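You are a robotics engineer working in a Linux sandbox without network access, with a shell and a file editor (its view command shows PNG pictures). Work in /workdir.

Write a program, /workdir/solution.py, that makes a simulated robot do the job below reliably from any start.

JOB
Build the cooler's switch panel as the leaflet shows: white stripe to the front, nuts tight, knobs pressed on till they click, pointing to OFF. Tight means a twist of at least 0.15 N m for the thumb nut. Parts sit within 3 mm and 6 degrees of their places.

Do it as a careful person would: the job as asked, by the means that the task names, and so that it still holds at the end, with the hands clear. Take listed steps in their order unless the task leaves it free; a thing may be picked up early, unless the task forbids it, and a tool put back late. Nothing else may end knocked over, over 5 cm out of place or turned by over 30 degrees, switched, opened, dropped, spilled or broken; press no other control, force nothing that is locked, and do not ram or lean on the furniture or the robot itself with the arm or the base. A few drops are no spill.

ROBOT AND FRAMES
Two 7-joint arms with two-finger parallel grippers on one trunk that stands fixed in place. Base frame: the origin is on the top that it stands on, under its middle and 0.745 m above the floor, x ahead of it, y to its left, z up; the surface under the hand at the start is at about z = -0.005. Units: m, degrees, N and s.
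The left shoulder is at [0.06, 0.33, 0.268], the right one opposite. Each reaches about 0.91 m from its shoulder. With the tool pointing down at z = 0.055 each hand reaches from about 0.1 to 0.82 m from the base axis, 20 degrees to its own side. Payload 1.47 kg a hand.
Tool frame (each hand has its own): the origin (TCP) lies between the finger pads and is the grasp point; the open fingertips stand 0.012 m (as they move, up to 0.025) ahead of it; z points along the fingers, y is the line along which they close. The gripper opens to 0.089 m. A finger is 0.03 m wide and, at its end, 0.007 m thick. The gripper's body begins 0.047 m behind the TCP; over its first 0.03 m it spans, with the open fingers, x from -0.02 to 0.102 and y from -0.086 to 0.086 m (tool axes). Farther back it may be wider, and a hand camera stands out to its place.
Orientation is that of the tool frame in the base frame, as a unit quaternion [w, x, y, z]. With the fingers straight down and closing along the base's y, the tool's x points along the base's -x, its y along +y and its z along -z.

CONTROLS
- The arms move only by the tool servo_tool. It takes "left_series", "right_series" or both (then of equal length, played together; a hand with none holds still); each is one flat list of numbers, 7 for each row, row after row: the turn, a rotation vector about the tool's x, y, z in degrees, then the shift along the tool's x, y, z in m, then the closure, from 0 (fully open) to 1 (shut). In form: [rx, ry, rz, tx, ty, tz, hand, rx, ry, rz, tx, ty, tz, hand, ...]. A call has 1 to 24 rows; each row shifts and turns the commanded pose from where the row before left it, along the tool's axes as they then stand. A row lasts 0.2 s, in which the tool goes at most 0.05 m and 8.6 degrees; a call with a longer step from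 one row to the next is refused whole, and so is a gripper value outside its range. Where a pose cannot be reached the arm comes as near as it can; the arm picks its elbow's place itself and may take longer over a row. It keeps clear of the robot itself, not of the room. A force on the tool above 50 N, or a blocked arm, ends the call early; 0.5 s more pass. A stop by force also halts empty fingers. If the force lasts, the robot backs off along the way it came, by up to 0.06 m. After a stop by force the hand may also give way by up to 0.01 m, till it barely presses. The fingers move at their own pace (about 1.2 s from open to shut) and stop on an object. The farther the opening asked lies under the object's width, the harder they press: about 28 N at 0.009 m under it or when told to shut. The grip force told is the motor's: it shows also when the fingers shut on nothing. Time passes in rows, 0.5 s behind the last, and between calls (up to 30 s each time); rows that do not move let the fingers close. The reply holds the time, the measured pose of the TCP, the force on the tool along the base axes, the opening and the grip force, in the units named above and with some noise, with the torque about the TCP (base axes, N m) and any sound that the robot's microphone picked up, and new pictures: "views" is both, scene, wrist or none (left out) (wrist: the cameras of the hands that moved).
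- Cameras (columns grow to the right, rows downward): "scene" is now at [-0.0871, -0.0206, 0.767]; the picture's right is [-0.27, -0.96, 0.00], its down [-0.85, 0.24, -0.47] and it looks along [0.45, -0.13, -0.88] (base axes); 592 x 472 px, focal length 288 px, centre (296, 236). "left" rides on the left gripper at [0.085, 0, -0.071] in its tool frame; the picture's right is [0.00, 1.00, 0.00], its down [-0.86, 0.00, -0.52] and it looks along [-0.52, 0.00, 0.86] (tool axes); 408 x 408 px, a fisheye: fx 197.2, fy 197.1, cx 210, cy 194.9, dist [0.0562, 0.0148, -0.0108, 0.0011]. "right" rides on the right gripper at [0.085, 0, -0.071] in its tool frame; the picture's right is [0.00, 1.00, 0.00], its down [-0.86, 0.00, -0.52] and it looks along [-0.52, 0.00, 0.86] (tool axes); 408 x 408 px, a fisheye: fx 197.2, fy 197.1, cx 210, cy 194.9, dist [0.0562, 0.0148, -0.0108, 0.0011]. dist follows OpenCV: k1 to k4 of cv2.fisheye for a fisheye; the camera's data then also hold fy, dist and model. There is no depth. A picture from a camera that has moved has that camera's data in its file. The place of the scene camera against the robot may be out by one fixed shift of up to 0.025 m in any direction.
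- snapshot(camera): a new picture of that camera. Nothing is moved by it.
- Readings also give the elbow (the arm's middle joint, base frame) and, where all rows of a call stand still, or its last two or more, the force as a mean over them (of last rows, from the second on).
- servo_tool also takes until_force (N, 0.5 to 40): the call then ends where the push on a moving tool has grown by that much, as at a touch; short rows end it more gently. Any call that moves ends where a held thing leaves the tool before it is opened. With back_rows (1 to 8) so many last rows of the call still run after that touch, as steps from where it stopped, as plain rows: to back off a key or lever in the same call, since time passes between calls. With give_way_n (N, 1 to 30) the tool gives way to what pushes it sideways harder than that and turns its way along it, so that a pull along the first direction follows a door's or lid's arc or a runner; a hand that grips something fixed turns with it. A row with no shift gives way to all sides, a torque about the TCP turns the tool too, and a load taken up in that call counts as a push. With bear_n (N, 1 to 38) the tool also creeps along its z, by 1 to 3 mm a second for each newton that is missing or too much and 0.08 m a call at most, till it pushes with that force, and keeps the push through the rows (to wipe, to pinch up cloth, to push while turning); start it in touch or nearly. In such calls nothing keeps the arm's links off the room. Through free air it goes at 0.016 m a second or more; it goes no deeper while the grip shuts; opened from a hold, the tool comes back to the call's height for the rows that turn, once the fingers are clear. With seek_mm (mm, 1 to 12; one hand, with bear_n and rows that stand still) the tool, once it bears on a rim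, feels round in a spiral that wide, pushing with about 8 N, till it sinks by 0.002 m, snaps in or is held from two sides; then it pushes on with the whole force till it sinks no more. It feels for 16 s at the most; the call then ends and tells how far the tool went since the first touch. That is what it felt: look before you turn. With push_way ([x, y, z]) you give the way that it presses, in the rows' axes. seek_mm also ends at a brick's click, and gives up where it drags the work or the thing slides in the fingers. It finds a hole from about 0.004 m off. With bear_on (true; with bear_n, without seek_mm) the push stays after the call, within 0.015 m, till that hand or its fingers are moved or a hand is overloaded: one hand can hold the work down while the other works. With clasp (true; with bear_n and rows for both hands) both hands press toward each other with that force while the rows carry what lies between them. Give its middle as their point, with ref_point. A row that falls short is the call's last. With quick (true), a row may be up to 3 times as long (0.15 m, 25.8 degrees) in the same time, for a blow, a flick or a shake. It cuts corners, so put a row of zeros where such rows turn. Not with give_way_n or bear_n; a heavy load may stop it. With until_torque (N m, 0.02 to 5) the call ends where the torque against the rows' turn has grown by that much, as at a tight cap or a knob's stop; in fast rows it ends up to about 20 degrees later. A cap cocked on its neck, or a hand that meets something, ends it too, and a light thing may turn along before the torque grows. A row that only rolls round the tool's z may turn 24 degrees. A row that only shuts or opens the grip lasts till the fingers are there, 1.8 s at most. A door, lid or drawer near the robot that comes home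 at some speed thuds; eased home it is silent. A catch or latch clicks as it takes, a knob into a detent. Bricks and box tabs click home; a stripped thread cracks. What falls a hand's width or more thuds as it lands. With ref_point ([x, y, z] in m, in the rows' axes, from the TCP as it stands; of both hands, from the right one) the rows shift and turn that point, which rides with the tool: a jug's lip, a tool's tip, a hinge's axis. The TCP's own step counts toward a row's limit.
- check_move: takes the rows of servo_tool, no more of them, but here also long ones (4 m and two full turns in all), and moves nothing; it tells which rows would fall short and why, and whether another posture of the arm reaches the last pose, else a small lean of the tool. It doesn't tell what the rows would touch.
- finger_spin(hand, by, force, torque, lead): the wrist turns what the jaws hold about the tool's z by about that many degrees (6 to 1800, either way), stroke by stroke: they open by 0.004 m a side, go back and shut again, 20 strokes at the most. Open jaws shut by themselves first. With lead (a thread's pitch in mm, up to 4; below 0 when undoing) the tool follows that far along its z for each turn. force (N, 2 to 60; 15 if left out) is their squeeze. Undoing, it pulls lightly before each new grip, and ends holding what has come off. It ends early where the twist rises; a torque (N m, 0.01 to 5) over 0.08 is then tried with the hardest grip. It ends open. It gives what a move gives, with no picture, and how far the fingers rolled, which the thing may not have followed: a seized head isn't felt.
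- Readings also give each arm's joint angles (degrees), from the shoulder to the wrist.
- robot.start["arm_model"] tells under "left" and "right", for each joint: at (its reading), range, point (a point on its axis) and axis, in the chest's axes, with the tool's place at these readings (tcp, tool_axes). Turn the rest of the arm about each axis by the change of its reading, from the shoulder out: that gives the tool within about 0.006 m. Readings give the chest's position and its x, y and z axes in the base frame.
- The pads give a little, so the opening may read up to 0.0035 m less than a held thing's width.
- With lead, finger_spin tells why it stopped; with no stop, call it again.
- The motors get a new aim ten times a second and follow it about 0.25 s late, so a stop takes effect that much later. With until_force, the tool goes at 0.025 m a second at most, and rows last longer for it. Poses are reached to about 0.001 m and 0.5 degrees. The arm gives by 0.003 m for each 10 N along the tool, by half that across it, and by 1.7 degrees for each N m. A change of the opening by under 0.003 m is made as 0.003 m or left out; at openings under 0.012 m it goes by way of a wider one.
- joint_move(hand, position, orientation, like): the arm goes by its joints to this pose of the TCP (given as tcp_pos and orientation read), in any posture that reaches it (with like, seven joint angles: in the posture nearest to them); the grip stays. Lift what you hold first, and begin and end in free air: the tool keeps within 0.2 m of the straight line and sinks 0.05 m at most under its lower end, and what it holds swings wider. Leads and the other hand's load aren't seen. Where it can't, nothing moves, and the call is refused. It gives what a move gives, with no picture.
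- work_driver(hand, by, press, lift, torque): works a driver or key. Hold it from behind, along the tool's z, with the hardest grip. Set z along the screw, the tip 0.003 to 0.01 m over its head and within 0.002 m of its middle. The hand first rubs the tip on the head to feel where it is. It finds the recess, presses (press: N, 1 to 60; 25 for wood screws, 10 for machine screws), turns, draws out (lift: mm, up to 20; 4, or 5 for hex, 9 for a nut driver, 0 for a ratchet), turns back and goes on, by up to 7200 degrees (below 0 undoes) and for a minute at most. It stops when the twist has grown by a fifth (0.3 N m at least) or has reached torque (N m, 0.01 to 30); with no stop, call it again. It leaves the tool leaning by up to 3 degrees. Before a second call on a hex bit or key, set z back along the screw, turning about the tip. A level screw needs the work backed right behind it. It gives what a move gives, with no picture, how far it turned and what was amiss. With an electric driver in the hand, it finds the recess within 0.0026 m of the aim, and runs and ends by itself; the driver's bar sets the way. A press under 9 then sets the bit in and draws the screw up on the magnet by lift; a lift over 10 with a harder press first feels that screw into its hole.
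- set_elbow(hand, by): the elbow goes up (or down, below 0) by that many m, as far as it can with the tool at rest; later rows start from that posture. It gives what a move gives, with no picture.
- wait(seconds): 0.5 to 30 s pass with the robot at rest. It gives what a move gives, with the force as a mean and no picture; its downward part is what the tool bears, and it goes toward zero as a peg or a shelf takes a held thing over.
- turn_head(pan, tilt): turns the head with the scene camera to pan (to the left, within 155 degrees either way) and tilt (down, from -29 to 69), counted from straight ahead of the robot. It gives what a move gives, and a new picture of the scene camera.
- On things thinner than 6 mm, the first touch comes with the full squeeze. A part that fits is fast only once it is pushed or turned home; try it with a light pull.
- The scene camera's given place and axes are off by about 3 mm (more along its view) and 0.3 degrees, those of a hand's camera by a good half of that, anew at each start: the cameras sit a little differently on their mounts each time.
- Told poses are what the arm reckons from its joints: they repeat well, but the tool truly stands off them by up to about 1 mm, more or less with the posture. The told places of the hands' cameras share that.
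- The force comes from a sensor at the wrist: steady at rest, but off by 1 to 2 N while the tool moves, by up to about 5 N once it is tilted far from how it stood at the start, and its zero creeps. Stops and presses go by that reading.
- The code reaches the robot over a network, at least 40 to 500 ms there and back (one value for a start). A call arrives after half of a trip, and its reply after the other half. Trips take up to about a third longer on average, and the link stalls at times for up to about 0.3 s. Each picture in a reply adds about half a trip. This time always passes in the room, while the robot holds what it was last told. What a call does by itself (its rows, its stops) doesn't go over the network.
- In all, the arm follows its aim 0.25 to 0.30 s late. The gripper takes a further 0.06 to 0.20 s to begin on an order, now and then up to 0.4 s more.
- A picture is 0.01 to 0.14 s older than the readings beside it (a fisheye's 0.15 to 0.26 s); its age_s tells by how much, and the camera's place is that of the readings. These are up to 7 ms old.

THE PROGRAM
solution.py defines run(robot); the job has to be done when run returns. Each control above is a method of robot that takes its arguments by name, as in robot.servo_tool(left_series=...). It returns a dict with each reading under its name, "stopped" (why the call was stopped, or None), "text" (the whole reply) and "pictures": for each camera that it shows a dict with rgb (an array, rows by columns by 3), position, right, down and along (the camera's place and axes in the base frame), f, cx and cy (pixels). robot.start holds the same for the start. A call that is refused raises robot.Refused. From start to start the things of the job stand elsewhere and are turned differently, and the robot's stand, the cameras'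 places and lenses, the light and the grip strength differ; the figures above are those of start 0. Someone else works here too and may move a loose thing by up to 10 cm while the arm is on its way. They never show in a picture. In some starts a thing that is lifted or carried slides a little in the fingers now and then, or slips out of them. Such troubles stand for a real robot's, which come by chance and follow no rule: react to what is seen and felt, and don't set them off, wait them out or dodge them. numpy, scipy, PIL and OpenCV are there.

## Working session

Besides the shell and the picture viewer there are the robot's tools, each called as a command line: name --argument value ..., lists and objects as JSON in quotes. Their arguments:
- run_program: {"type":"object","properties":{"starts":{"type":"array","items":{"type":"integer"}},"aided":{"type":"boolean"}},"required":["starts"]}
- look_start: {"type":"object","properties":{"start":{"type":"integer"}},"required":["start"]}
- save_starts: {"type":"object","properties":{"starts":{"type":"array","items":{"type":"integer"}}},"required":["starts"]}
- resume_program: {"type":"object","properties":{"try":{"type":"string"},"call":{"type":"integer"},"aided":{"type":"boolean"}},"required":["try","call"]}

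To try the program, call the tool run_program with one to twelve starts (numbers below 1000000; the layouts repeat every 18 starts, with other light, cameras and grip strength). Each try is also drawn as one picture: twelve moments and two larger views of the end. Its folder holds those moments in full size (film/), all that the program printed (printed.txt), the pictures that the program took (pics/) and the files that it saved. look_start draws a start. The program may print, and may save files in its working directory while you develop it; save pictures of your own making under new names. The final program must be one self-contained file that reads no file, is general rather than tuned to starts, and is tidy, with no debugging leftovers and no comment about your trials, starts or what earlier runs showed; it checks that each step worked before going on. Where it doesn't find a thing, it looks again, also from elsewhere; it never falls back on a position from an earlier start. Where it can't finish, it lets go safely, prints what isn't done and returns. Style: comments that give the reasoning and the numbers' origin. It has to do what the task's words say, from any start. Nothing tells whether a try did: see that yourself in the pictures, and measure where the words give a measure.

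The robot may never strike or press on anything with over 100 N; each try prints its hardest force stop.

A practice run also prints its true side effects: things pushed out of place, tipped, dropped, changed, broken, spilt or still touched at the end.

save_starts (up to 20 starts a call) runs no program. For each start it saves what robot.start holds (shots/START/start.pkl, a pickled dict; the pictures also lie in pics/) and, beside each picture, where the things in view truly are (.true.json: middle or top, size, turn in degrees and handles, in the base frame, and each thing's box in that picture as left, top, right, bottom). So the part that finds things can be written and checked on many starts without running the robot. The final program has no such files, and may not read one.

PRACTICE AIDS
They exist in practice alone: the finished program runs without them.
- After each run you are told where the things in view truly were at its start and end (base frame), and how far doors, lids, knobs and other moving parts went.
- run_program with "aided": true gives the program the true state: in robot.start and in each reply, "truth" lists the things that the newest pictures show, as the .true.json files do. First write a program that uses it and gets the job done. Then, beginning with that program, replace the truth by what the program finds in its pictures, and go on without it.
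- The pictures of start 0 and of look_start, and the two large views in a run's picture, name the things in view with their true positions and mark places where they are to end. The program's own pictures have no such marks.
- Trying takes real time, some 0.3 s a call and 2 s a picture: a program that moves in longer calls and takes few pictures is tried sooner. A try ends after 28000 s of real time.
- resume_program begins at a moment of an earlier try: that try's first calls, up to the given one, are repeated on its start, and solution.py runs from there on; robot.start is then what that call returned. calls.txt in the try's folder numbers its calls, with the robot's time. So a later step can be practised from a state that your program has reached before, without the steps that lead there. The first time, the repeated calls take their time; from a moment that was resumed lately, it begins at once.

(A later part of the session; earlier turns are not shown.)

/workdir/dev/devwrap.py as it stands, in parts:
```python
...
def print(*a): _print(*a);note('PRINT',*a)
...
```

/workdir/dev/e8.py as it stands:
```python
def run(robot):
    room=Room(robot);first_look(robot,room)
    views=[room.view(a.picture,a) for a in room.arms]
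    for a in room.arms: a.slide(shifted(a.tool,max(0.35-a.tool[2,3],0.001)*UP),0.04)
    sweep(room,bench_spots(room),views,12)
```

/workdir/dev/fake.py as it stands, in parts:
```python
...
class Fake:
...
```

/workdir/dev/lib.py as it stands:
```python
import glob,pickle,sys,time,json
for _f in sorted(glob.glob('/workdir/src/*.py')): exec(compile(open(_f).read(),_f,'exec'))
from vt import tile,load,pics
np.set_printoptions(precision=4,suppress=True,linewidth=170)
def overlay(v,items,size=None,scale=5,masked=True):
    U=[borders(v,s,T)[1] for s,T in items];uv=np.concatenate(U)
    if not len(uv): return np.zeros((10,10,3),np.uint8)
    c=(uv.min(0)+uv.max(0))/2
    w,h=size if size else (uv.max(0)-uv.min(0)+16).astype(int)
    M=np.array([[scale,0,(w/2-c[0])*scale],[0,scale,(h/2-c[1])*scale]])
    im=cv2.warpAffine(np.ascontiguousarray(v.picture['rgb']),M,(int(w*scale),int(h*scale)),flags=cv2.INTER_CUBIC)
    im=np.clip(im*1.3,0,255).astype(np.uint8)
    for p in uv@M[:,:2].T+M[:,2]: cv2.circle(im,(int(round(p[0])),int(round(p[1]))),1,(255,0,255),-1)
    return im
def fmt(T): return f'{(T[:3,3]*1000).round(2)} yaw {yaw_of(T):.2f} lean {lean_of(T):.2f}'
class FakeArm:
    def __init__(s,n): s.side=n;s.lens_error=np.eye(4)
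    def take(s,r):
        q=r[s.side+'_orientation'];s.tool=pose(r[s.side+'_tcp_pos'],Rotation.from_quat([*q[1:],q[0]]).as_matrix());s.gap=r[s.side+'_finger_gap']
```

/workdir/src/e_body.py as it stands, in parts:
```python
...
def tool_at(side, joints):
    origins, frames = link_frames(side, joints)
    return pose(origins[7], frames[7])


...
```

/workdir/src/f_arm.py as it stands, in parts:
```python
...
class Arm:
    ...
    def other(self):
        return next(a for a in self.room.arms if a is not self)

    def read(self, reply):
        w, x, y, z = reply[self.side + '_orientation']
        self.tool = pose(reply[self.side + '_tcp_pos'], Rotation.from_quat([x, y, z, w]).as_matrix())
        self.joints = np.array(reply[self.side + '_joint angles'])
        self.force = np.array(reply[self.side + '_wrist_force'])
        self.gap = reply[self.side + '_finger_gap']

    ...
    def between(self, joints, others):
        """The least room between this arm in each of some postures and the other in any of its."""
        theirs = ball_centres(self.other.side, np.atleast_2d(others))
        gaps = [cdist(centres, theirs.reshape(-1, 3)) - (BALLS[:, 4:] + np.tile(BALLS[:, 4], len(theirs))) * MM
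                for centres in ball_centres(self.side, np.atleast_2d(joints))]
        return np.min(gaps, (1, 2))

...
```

View /tmp/m0.png

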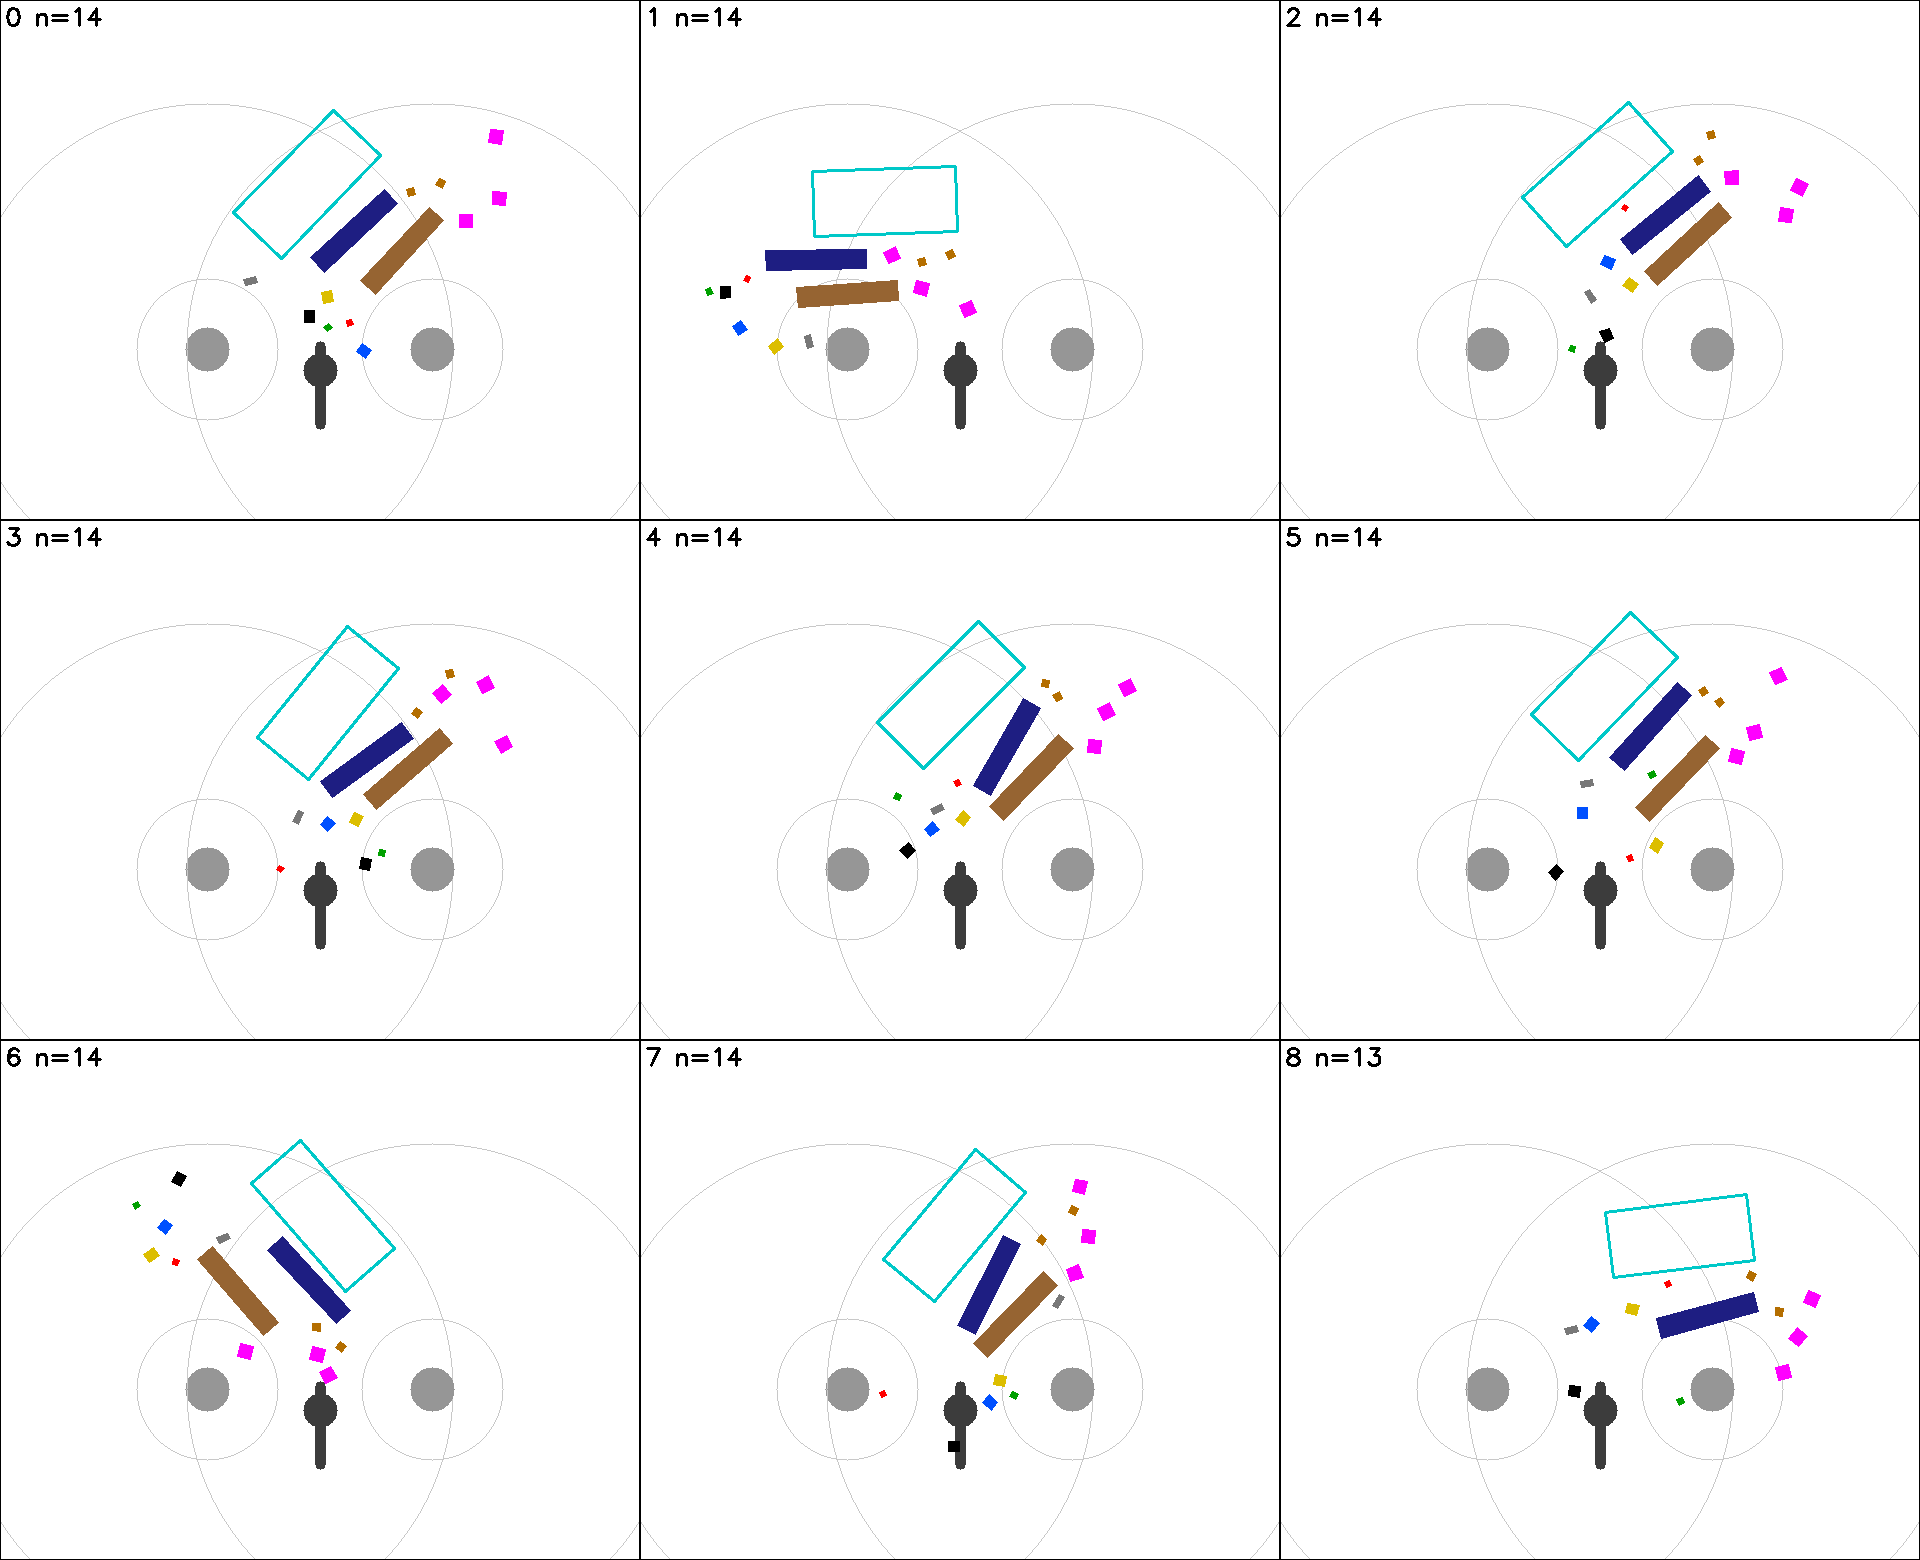

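View /tmp/m1.png

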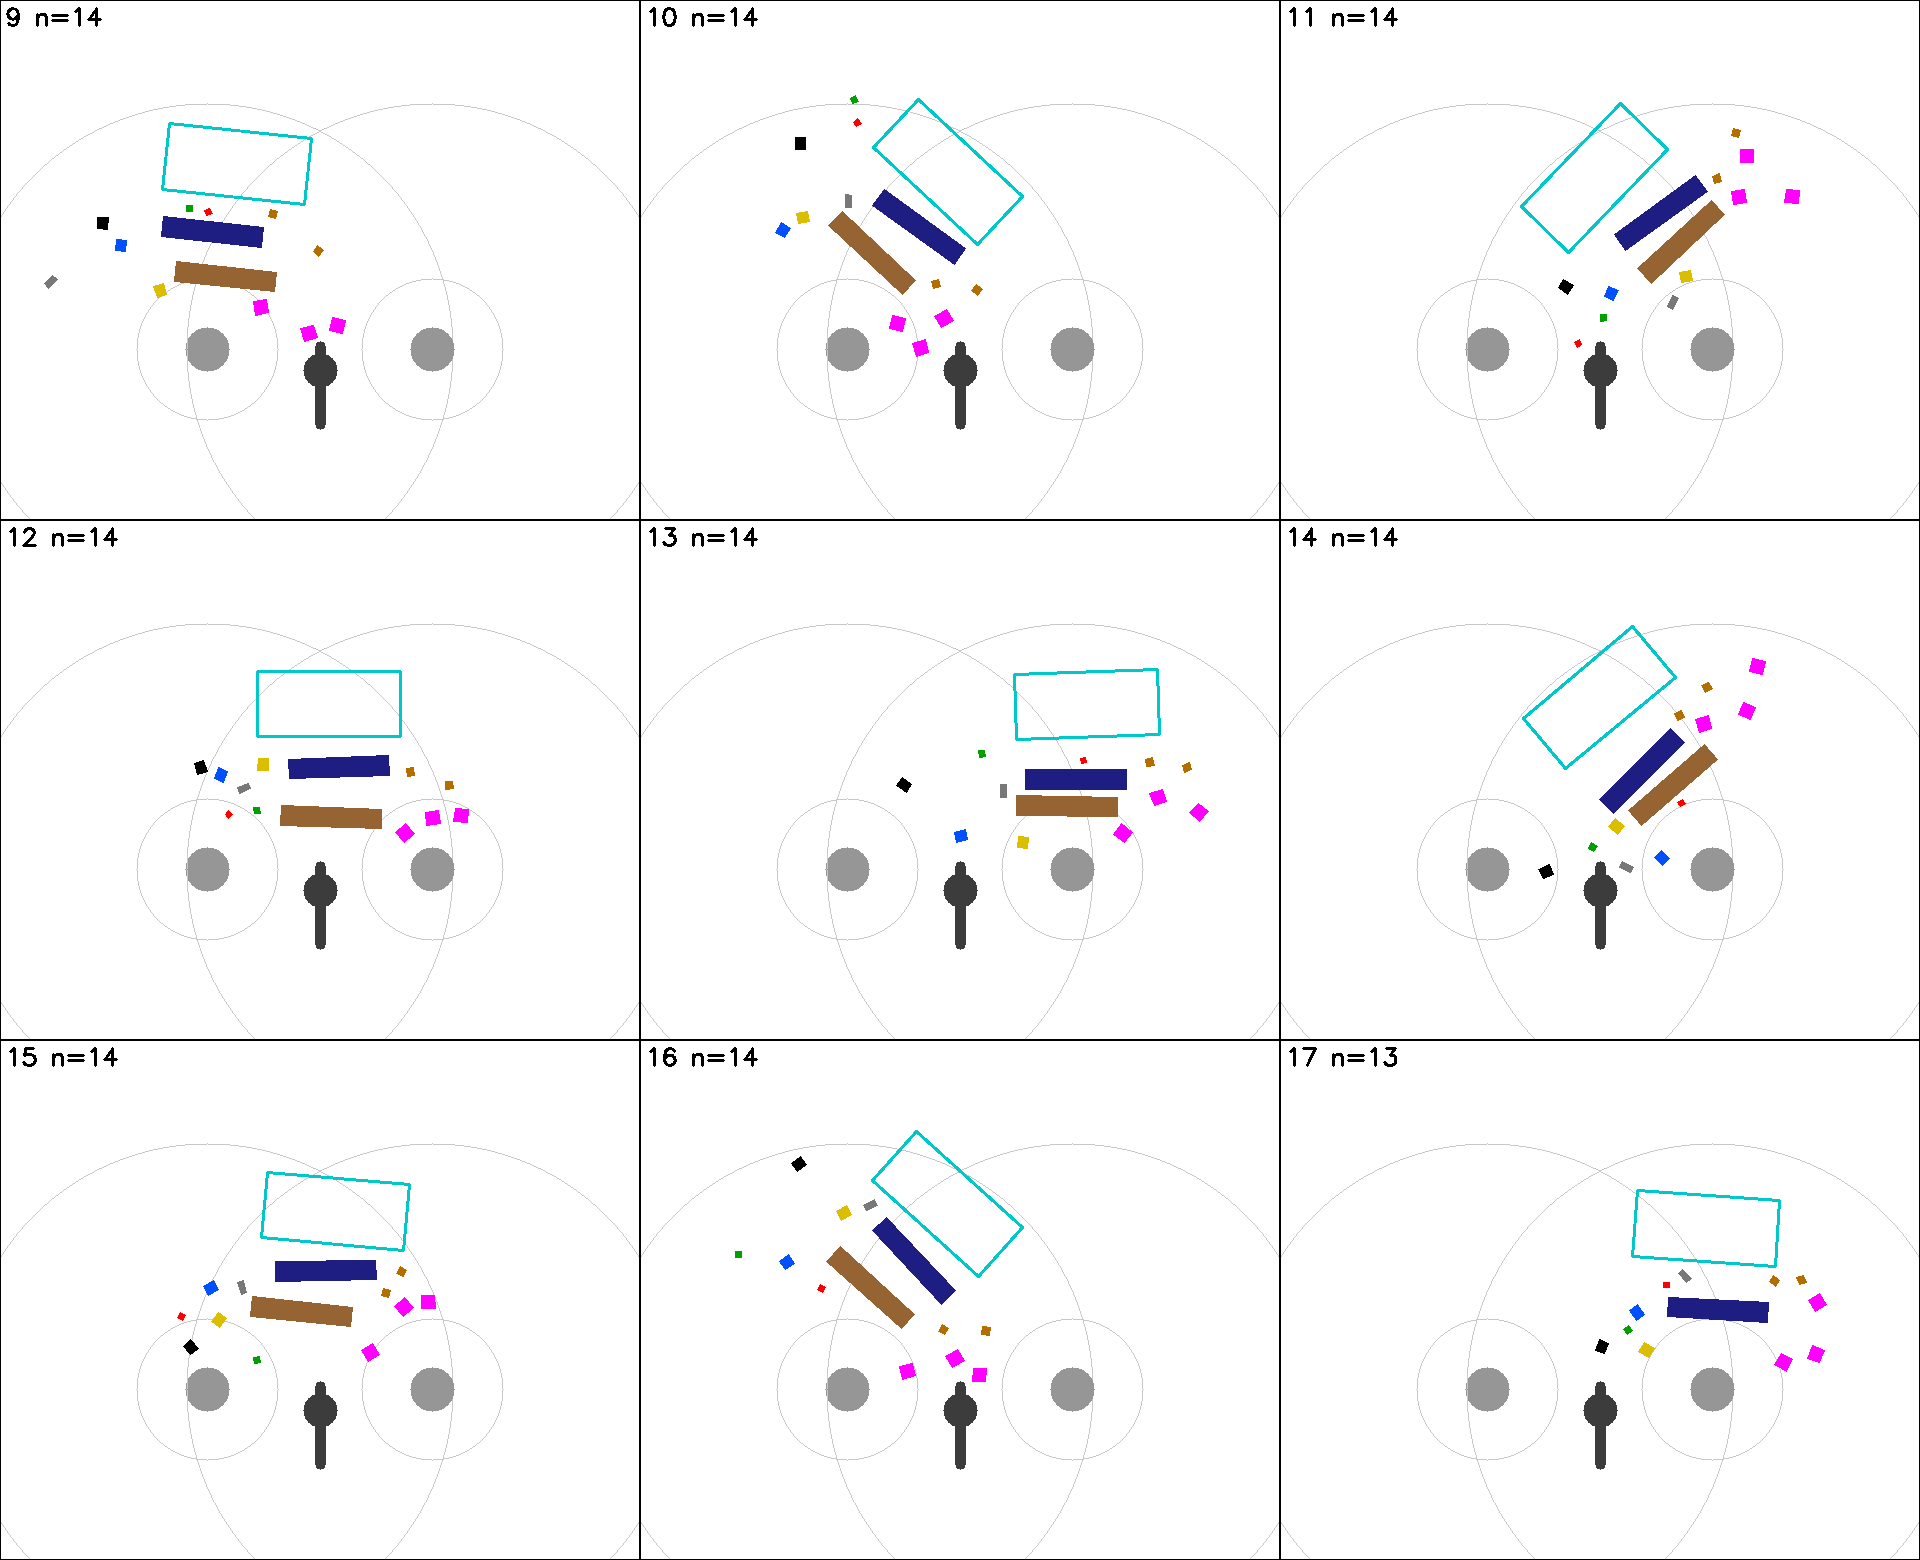

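```bash
cd /workdir/dev && cat > t7.py <<'EOF'
from fake import *
import lib
exec(open('e8.py').read(),lib.__dict__)
orig=lib.Arm.route
def route(s,goal,barred):
    try: return orig(s,goal,barred)
    except lib.Trouble:
        print('  FAIL',s.side,s.joints.round(),'->',goal.round(),'tool',tool_at(s.side,goal)[:3,3],'other',s.other.joints.round(),s.other.tool[:3,3],'between',s.between(np.array([s.joints,goal]),s.other.joints));raise
lib.Arm.route=route
for n in map(int,sys.argv[1:]):
    f=Fake(n);t=time.time();N=[];lib.note=lambda *a:N.append(a);lib.run(f);print(n,f.moves,round(time.time()-t,1),[(a[1][0],round(float(a[2]),3),round(float(a[3]),2)) for a in N if a[0]=='sweep'],len([a for a in N if a[0]=='noway']))
EOF
python t7.py 0 3 6 10
```

```text
  FAIL left [  38.    3.   11.   94.   -0.   84. -132.] -> [139.  -2.  -0. 108.  -0.  73.  59.] tool [-0.2963  0.0233  0.2924] other [ -8. -13.   0. 128.   0.  40. -23.] [ 0.5579 -0.3967  0.2982] between [0.2489 0.3023]
  FAIL left [  38.    3.   11.   94.   -0.   84. -132.] -> [ 150.  -23.   -0.  141.   -0.   62. -103.] tool [-0.244   0.1553  0.2181] other [ -8. -13.   0. 128.   0.  40. -23.] [ 0.5579 -0.3967  0.2982] between [0.2489 0.3609]
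  FAIL left [  38.    3.   11.   94.   -0.   84. -132.] -> [-131.   12.    0.  115.   -0.   53.   75.] tool [-0.2739  0.7126  0.1556] other [ -8. -13.   0. 128.   0.  40. -23.] [ 0.5579 -0.3967  0.2982] between [0.2489 0.4722]
  FAIL right [-111.   13.   -0.   95.    0.   72.  -58.] -> [100.   2.  -0. 107.   0.  71. 159.] tool [-0.0269  0.1513  0.2745] other [ 67. -36.  -0. 145.  -0.  71. -98.] [0.174  0.0575 0.2484] between [0.2896 0.0299]
  FAIL left [ 13. -56.  -0. 144.  -0.  92. -64.] -> [-140.    5.    0.  102.   -0.   73.  -11.] tool [-0.324   0.6557  0.2801] other [-35.   2.   1. 107.  -0.  71.  81.] [ 0.4623 -0.6082  0.2745] between [0.427  0.4846]
  FAIL left [ 44. -29.  -0. 146.  -0.  63.  29.] -> [-136.   16.    0.  101.   -0.   63.   45.] tool [-0.3345  0.7119  0.202 ] other [ 96.  -9.  -1. 116.  -0.  73.  28.] [0.0255 0.1011 0.2924] between [0.0779 0.0974]
0 13 11.5 [('r', 0.115, 0.3), ('l', 0.105, 0.39), ('l', 0.069, 0.45), ('r', 0.051, 0.52), ('r', 0.057, 0.58), ('r', 0.027, 0.62)] 6
  FAIL left [142. -44.  -0. 142.  -0.  81. -96.] -> [ 30. -42.  -0. 139.  -0.  83.  71.] tool [0.2917 0.1951 0.3092] other [-35.   2.   1. 107.  -0.  71.  81.] [ 0.4623 -0.6082  0.2745] between [0.3976 0.3976]
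3 20 4.8 [('l', 0.152, 0.23), ('r', 0.125, 0.36), ('l', 0.071, 0.43), ('r', 0.068, 0.52), ('l', 0.049, 0.57), ('r', 0.031, 0.62), ('r', 0.026, 0.66), ('l', 0.022, 0.7), ('r', 0.019, 0.73), ('r', 0.011, 0.74), ('l', 0.006, 0.75)] 1
  FAIL right [ 39. -37.   0. 139.   0.  78.  13.] -> [141. -22.   0. 139.   0.  63. -13.] tool [-0.2144 -0.1053  0.2246] other [-35.   2.   1. 107.  -0.  71.  81.] [0.4623 0.6082 0.2745] between [0.3521 0.3636]
  FAIL right [ 32. -33.   0. 150.   0.  63.  82.] -> [-126.   16.   -0.  100.    0.   63.   93.] tool [-0.2629 -0.7747  0.2035] other [102.   2.  -1. 107.   0.  71. 159.] [-0.0269 -0.1513  0.2745] between [0.0483 0.1001]
  FAIL right [ 32. -33.   0. 150.   0.  63.  82.] -> [-131.    4.   -0.   96.    0.   80.  110.] tool [-0.2676 -0.7073  0.3276] other [102.   2.  -1. 107.   0.  71. 159.] [-0.0269 -0.1513  0.2745] between [0.0483 0.0995]
  FAIL right [ 32. -33.   0. 150.   0.  63.  82.] -> [-138.   11.   -0.  108.    0.   61.   59.] tool [-0.3267 -0.679   0.2024] other [102.   2.  -1. 107.   0.  71. 159.] [-0.0269 -0.1513  0.2745] between [0.0483 0.0987]
  FAIL right [ 32. -33.   0. 150.   0.  63.  82.] -> [-129.   16.   -0.  100.    0.   64.    5.] tool [-0.2881 -0.755   0.2084] other [102.   2.  -1. 107.   0.  71. 159.] [-0.0269 -0.1513  0.2745] between [0.0483 0.0997]
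  FAIL right [ 32. -33.   0. 150.   0.  63.  82.] -> [-125.    6.   -0.  101.    0.   73.   70.] tool [-0.232  -0.7493  0.2807] other [102.   2.  -1. 107.   0.  71. 159.] [-0.0269 -0.1513  0.2745] between [0.0483 0.1003]
  FAIL right [ 32. -33.   0. 150.   0.  63.  82.] -> [-147.    4.   -0.  112.    0.   64.  -77.] tool [-0.3525 -0.5981  0.2292] other [102.   2.  -1. 107.   0.  71. 159.] [-0.0269 -0.1513  0.2745] between [0.0483 0.0758]
6 12 6.1 [('r', 0.121, 0.27), ('l', 0.106, 0.39), ('l', 0.092, 0.47), ('l', 0.045, 0.54), ('l', 0.045, 0.6)] 7
  FAIL right [ 59. -63.   0. 155.   0.  73.  48.] -> [158. -12.   0. 123.   0.  69.  25.] tool [-0.3258 -0.1779  0.2704] other [ -8. -13.   0. 128.   0.  40. -23.] [0.5579 0.3967 0.2982] between [0.3092 0.4208]
  FAIL left [139. -62.  -0. 154.  -0.  73. -46.] -> [100.   2.   0. 107.  -0.  71. 159.] tool [-0.0269 -0.1513  0.2745] other [ 57. -22.   0. 150.   0.  52. -32.] [ 0.2418 -0.0531  0.1643] between [0.2536 0.0681]
  FAIL right [ 44. -29.   0. 137.   0.  72.  84.] -> [157. -10.   0. 114.   0.  76. -36.] tool [-0.3325 -0.1648  0.3139] other [ 90.  -7.  -1. 121.  -0.  40. 124.] [ 0.069  -0.2054  0.3003] between [0.0742 0.0724]
  FAIL right [ 44. -29.   0. 137.   0.  72.  84.] -> [149. -36.   0. 132.   0.  84.  99.] tool [-0.1917 -0.1807  0.3311] other [ 90.  -7.  -1. 121.  -0.  40. 124.] [ 0.069  -0.2054  0.3003] between [0.0742 0.0816]
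  FAIL right [ 44. -29.   0. 137.   0.  72.  84.] -> [-126.   12.   -0.   97.    0.   71.   20.] tool [-0.2545 -0.7666  0.2563] other [ 90.  -7.  -1. 121.  -0.  40. 124.] [ 0.069  -0.2054  0.3003] between [0.0742 0.0881]
  FAIL right [ 44. -29.   0. 137.   0.  72.  84.] -> [-130.   10.   -0.  116.    0.   54.  158.] tool [-0.2602 -0.7136  0.1605] other [ 90.  -7.  -1. 121.  -0.  40. 124.] [ 0.069  -0.2054  0.3003] between [0.0742 0.0869]
10 13 8.4 [('r', 0.133, 0.28), ('l', 0.11, 0.4), ('r', 0.065, 0.47), ('l', 0.055, 0.54), ('l', 0.06, 0.6), ('l', 0.026, 0.64)] 6
```

```bash
cd /workdir && ls runs/004* runs/004*/film runs/009* runs/003*/pics runs/002*/pics | head -80
```

```text
runs/002_start12/pics:
000_left.json
000_left.png
000_right.json
000_right.png
000_scene.json
000_scene.png
004_right.json
004_right.png
007_right.json
007_right.png
009_right.json
009_right.png
011_right.json
011_right.png
013_right.json
013_right.png
016_right.json
016_right.png
018_right.json
018_right.png
020_right.json
020_right.png
022_right.json
022_right.png
026_right.json
026_right.png
028_right.json
028_right.png
031_right.json
031_right.png
033_right.json
033_right.png
035_right.json
035_right.png
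038_right.json
038_right.png
040_right.json
040_right.png
042_right.json
042_right.png
046_left.json
046_left.png
048_left.json
048_left.png
051_left.json
051_left.png

runs/003_start7/pics:
000_left.json
000_left.png
000_right.json
000_right.png
000_scene.json
000_scene.png

runs/004_start7:
calls.txt
film
film.png
pics
printed.txt
solution.py

runs/004_start7/film:
00_0s.png
01_6s.png
02_13s.png
03_18s.png
04_24s.png
05_30s.png
06_30s.png
07_33s.png
08_35s.png
09_38s.png
10_42s.png
11_42s.png

runs/009_start12:
calls.txt
```

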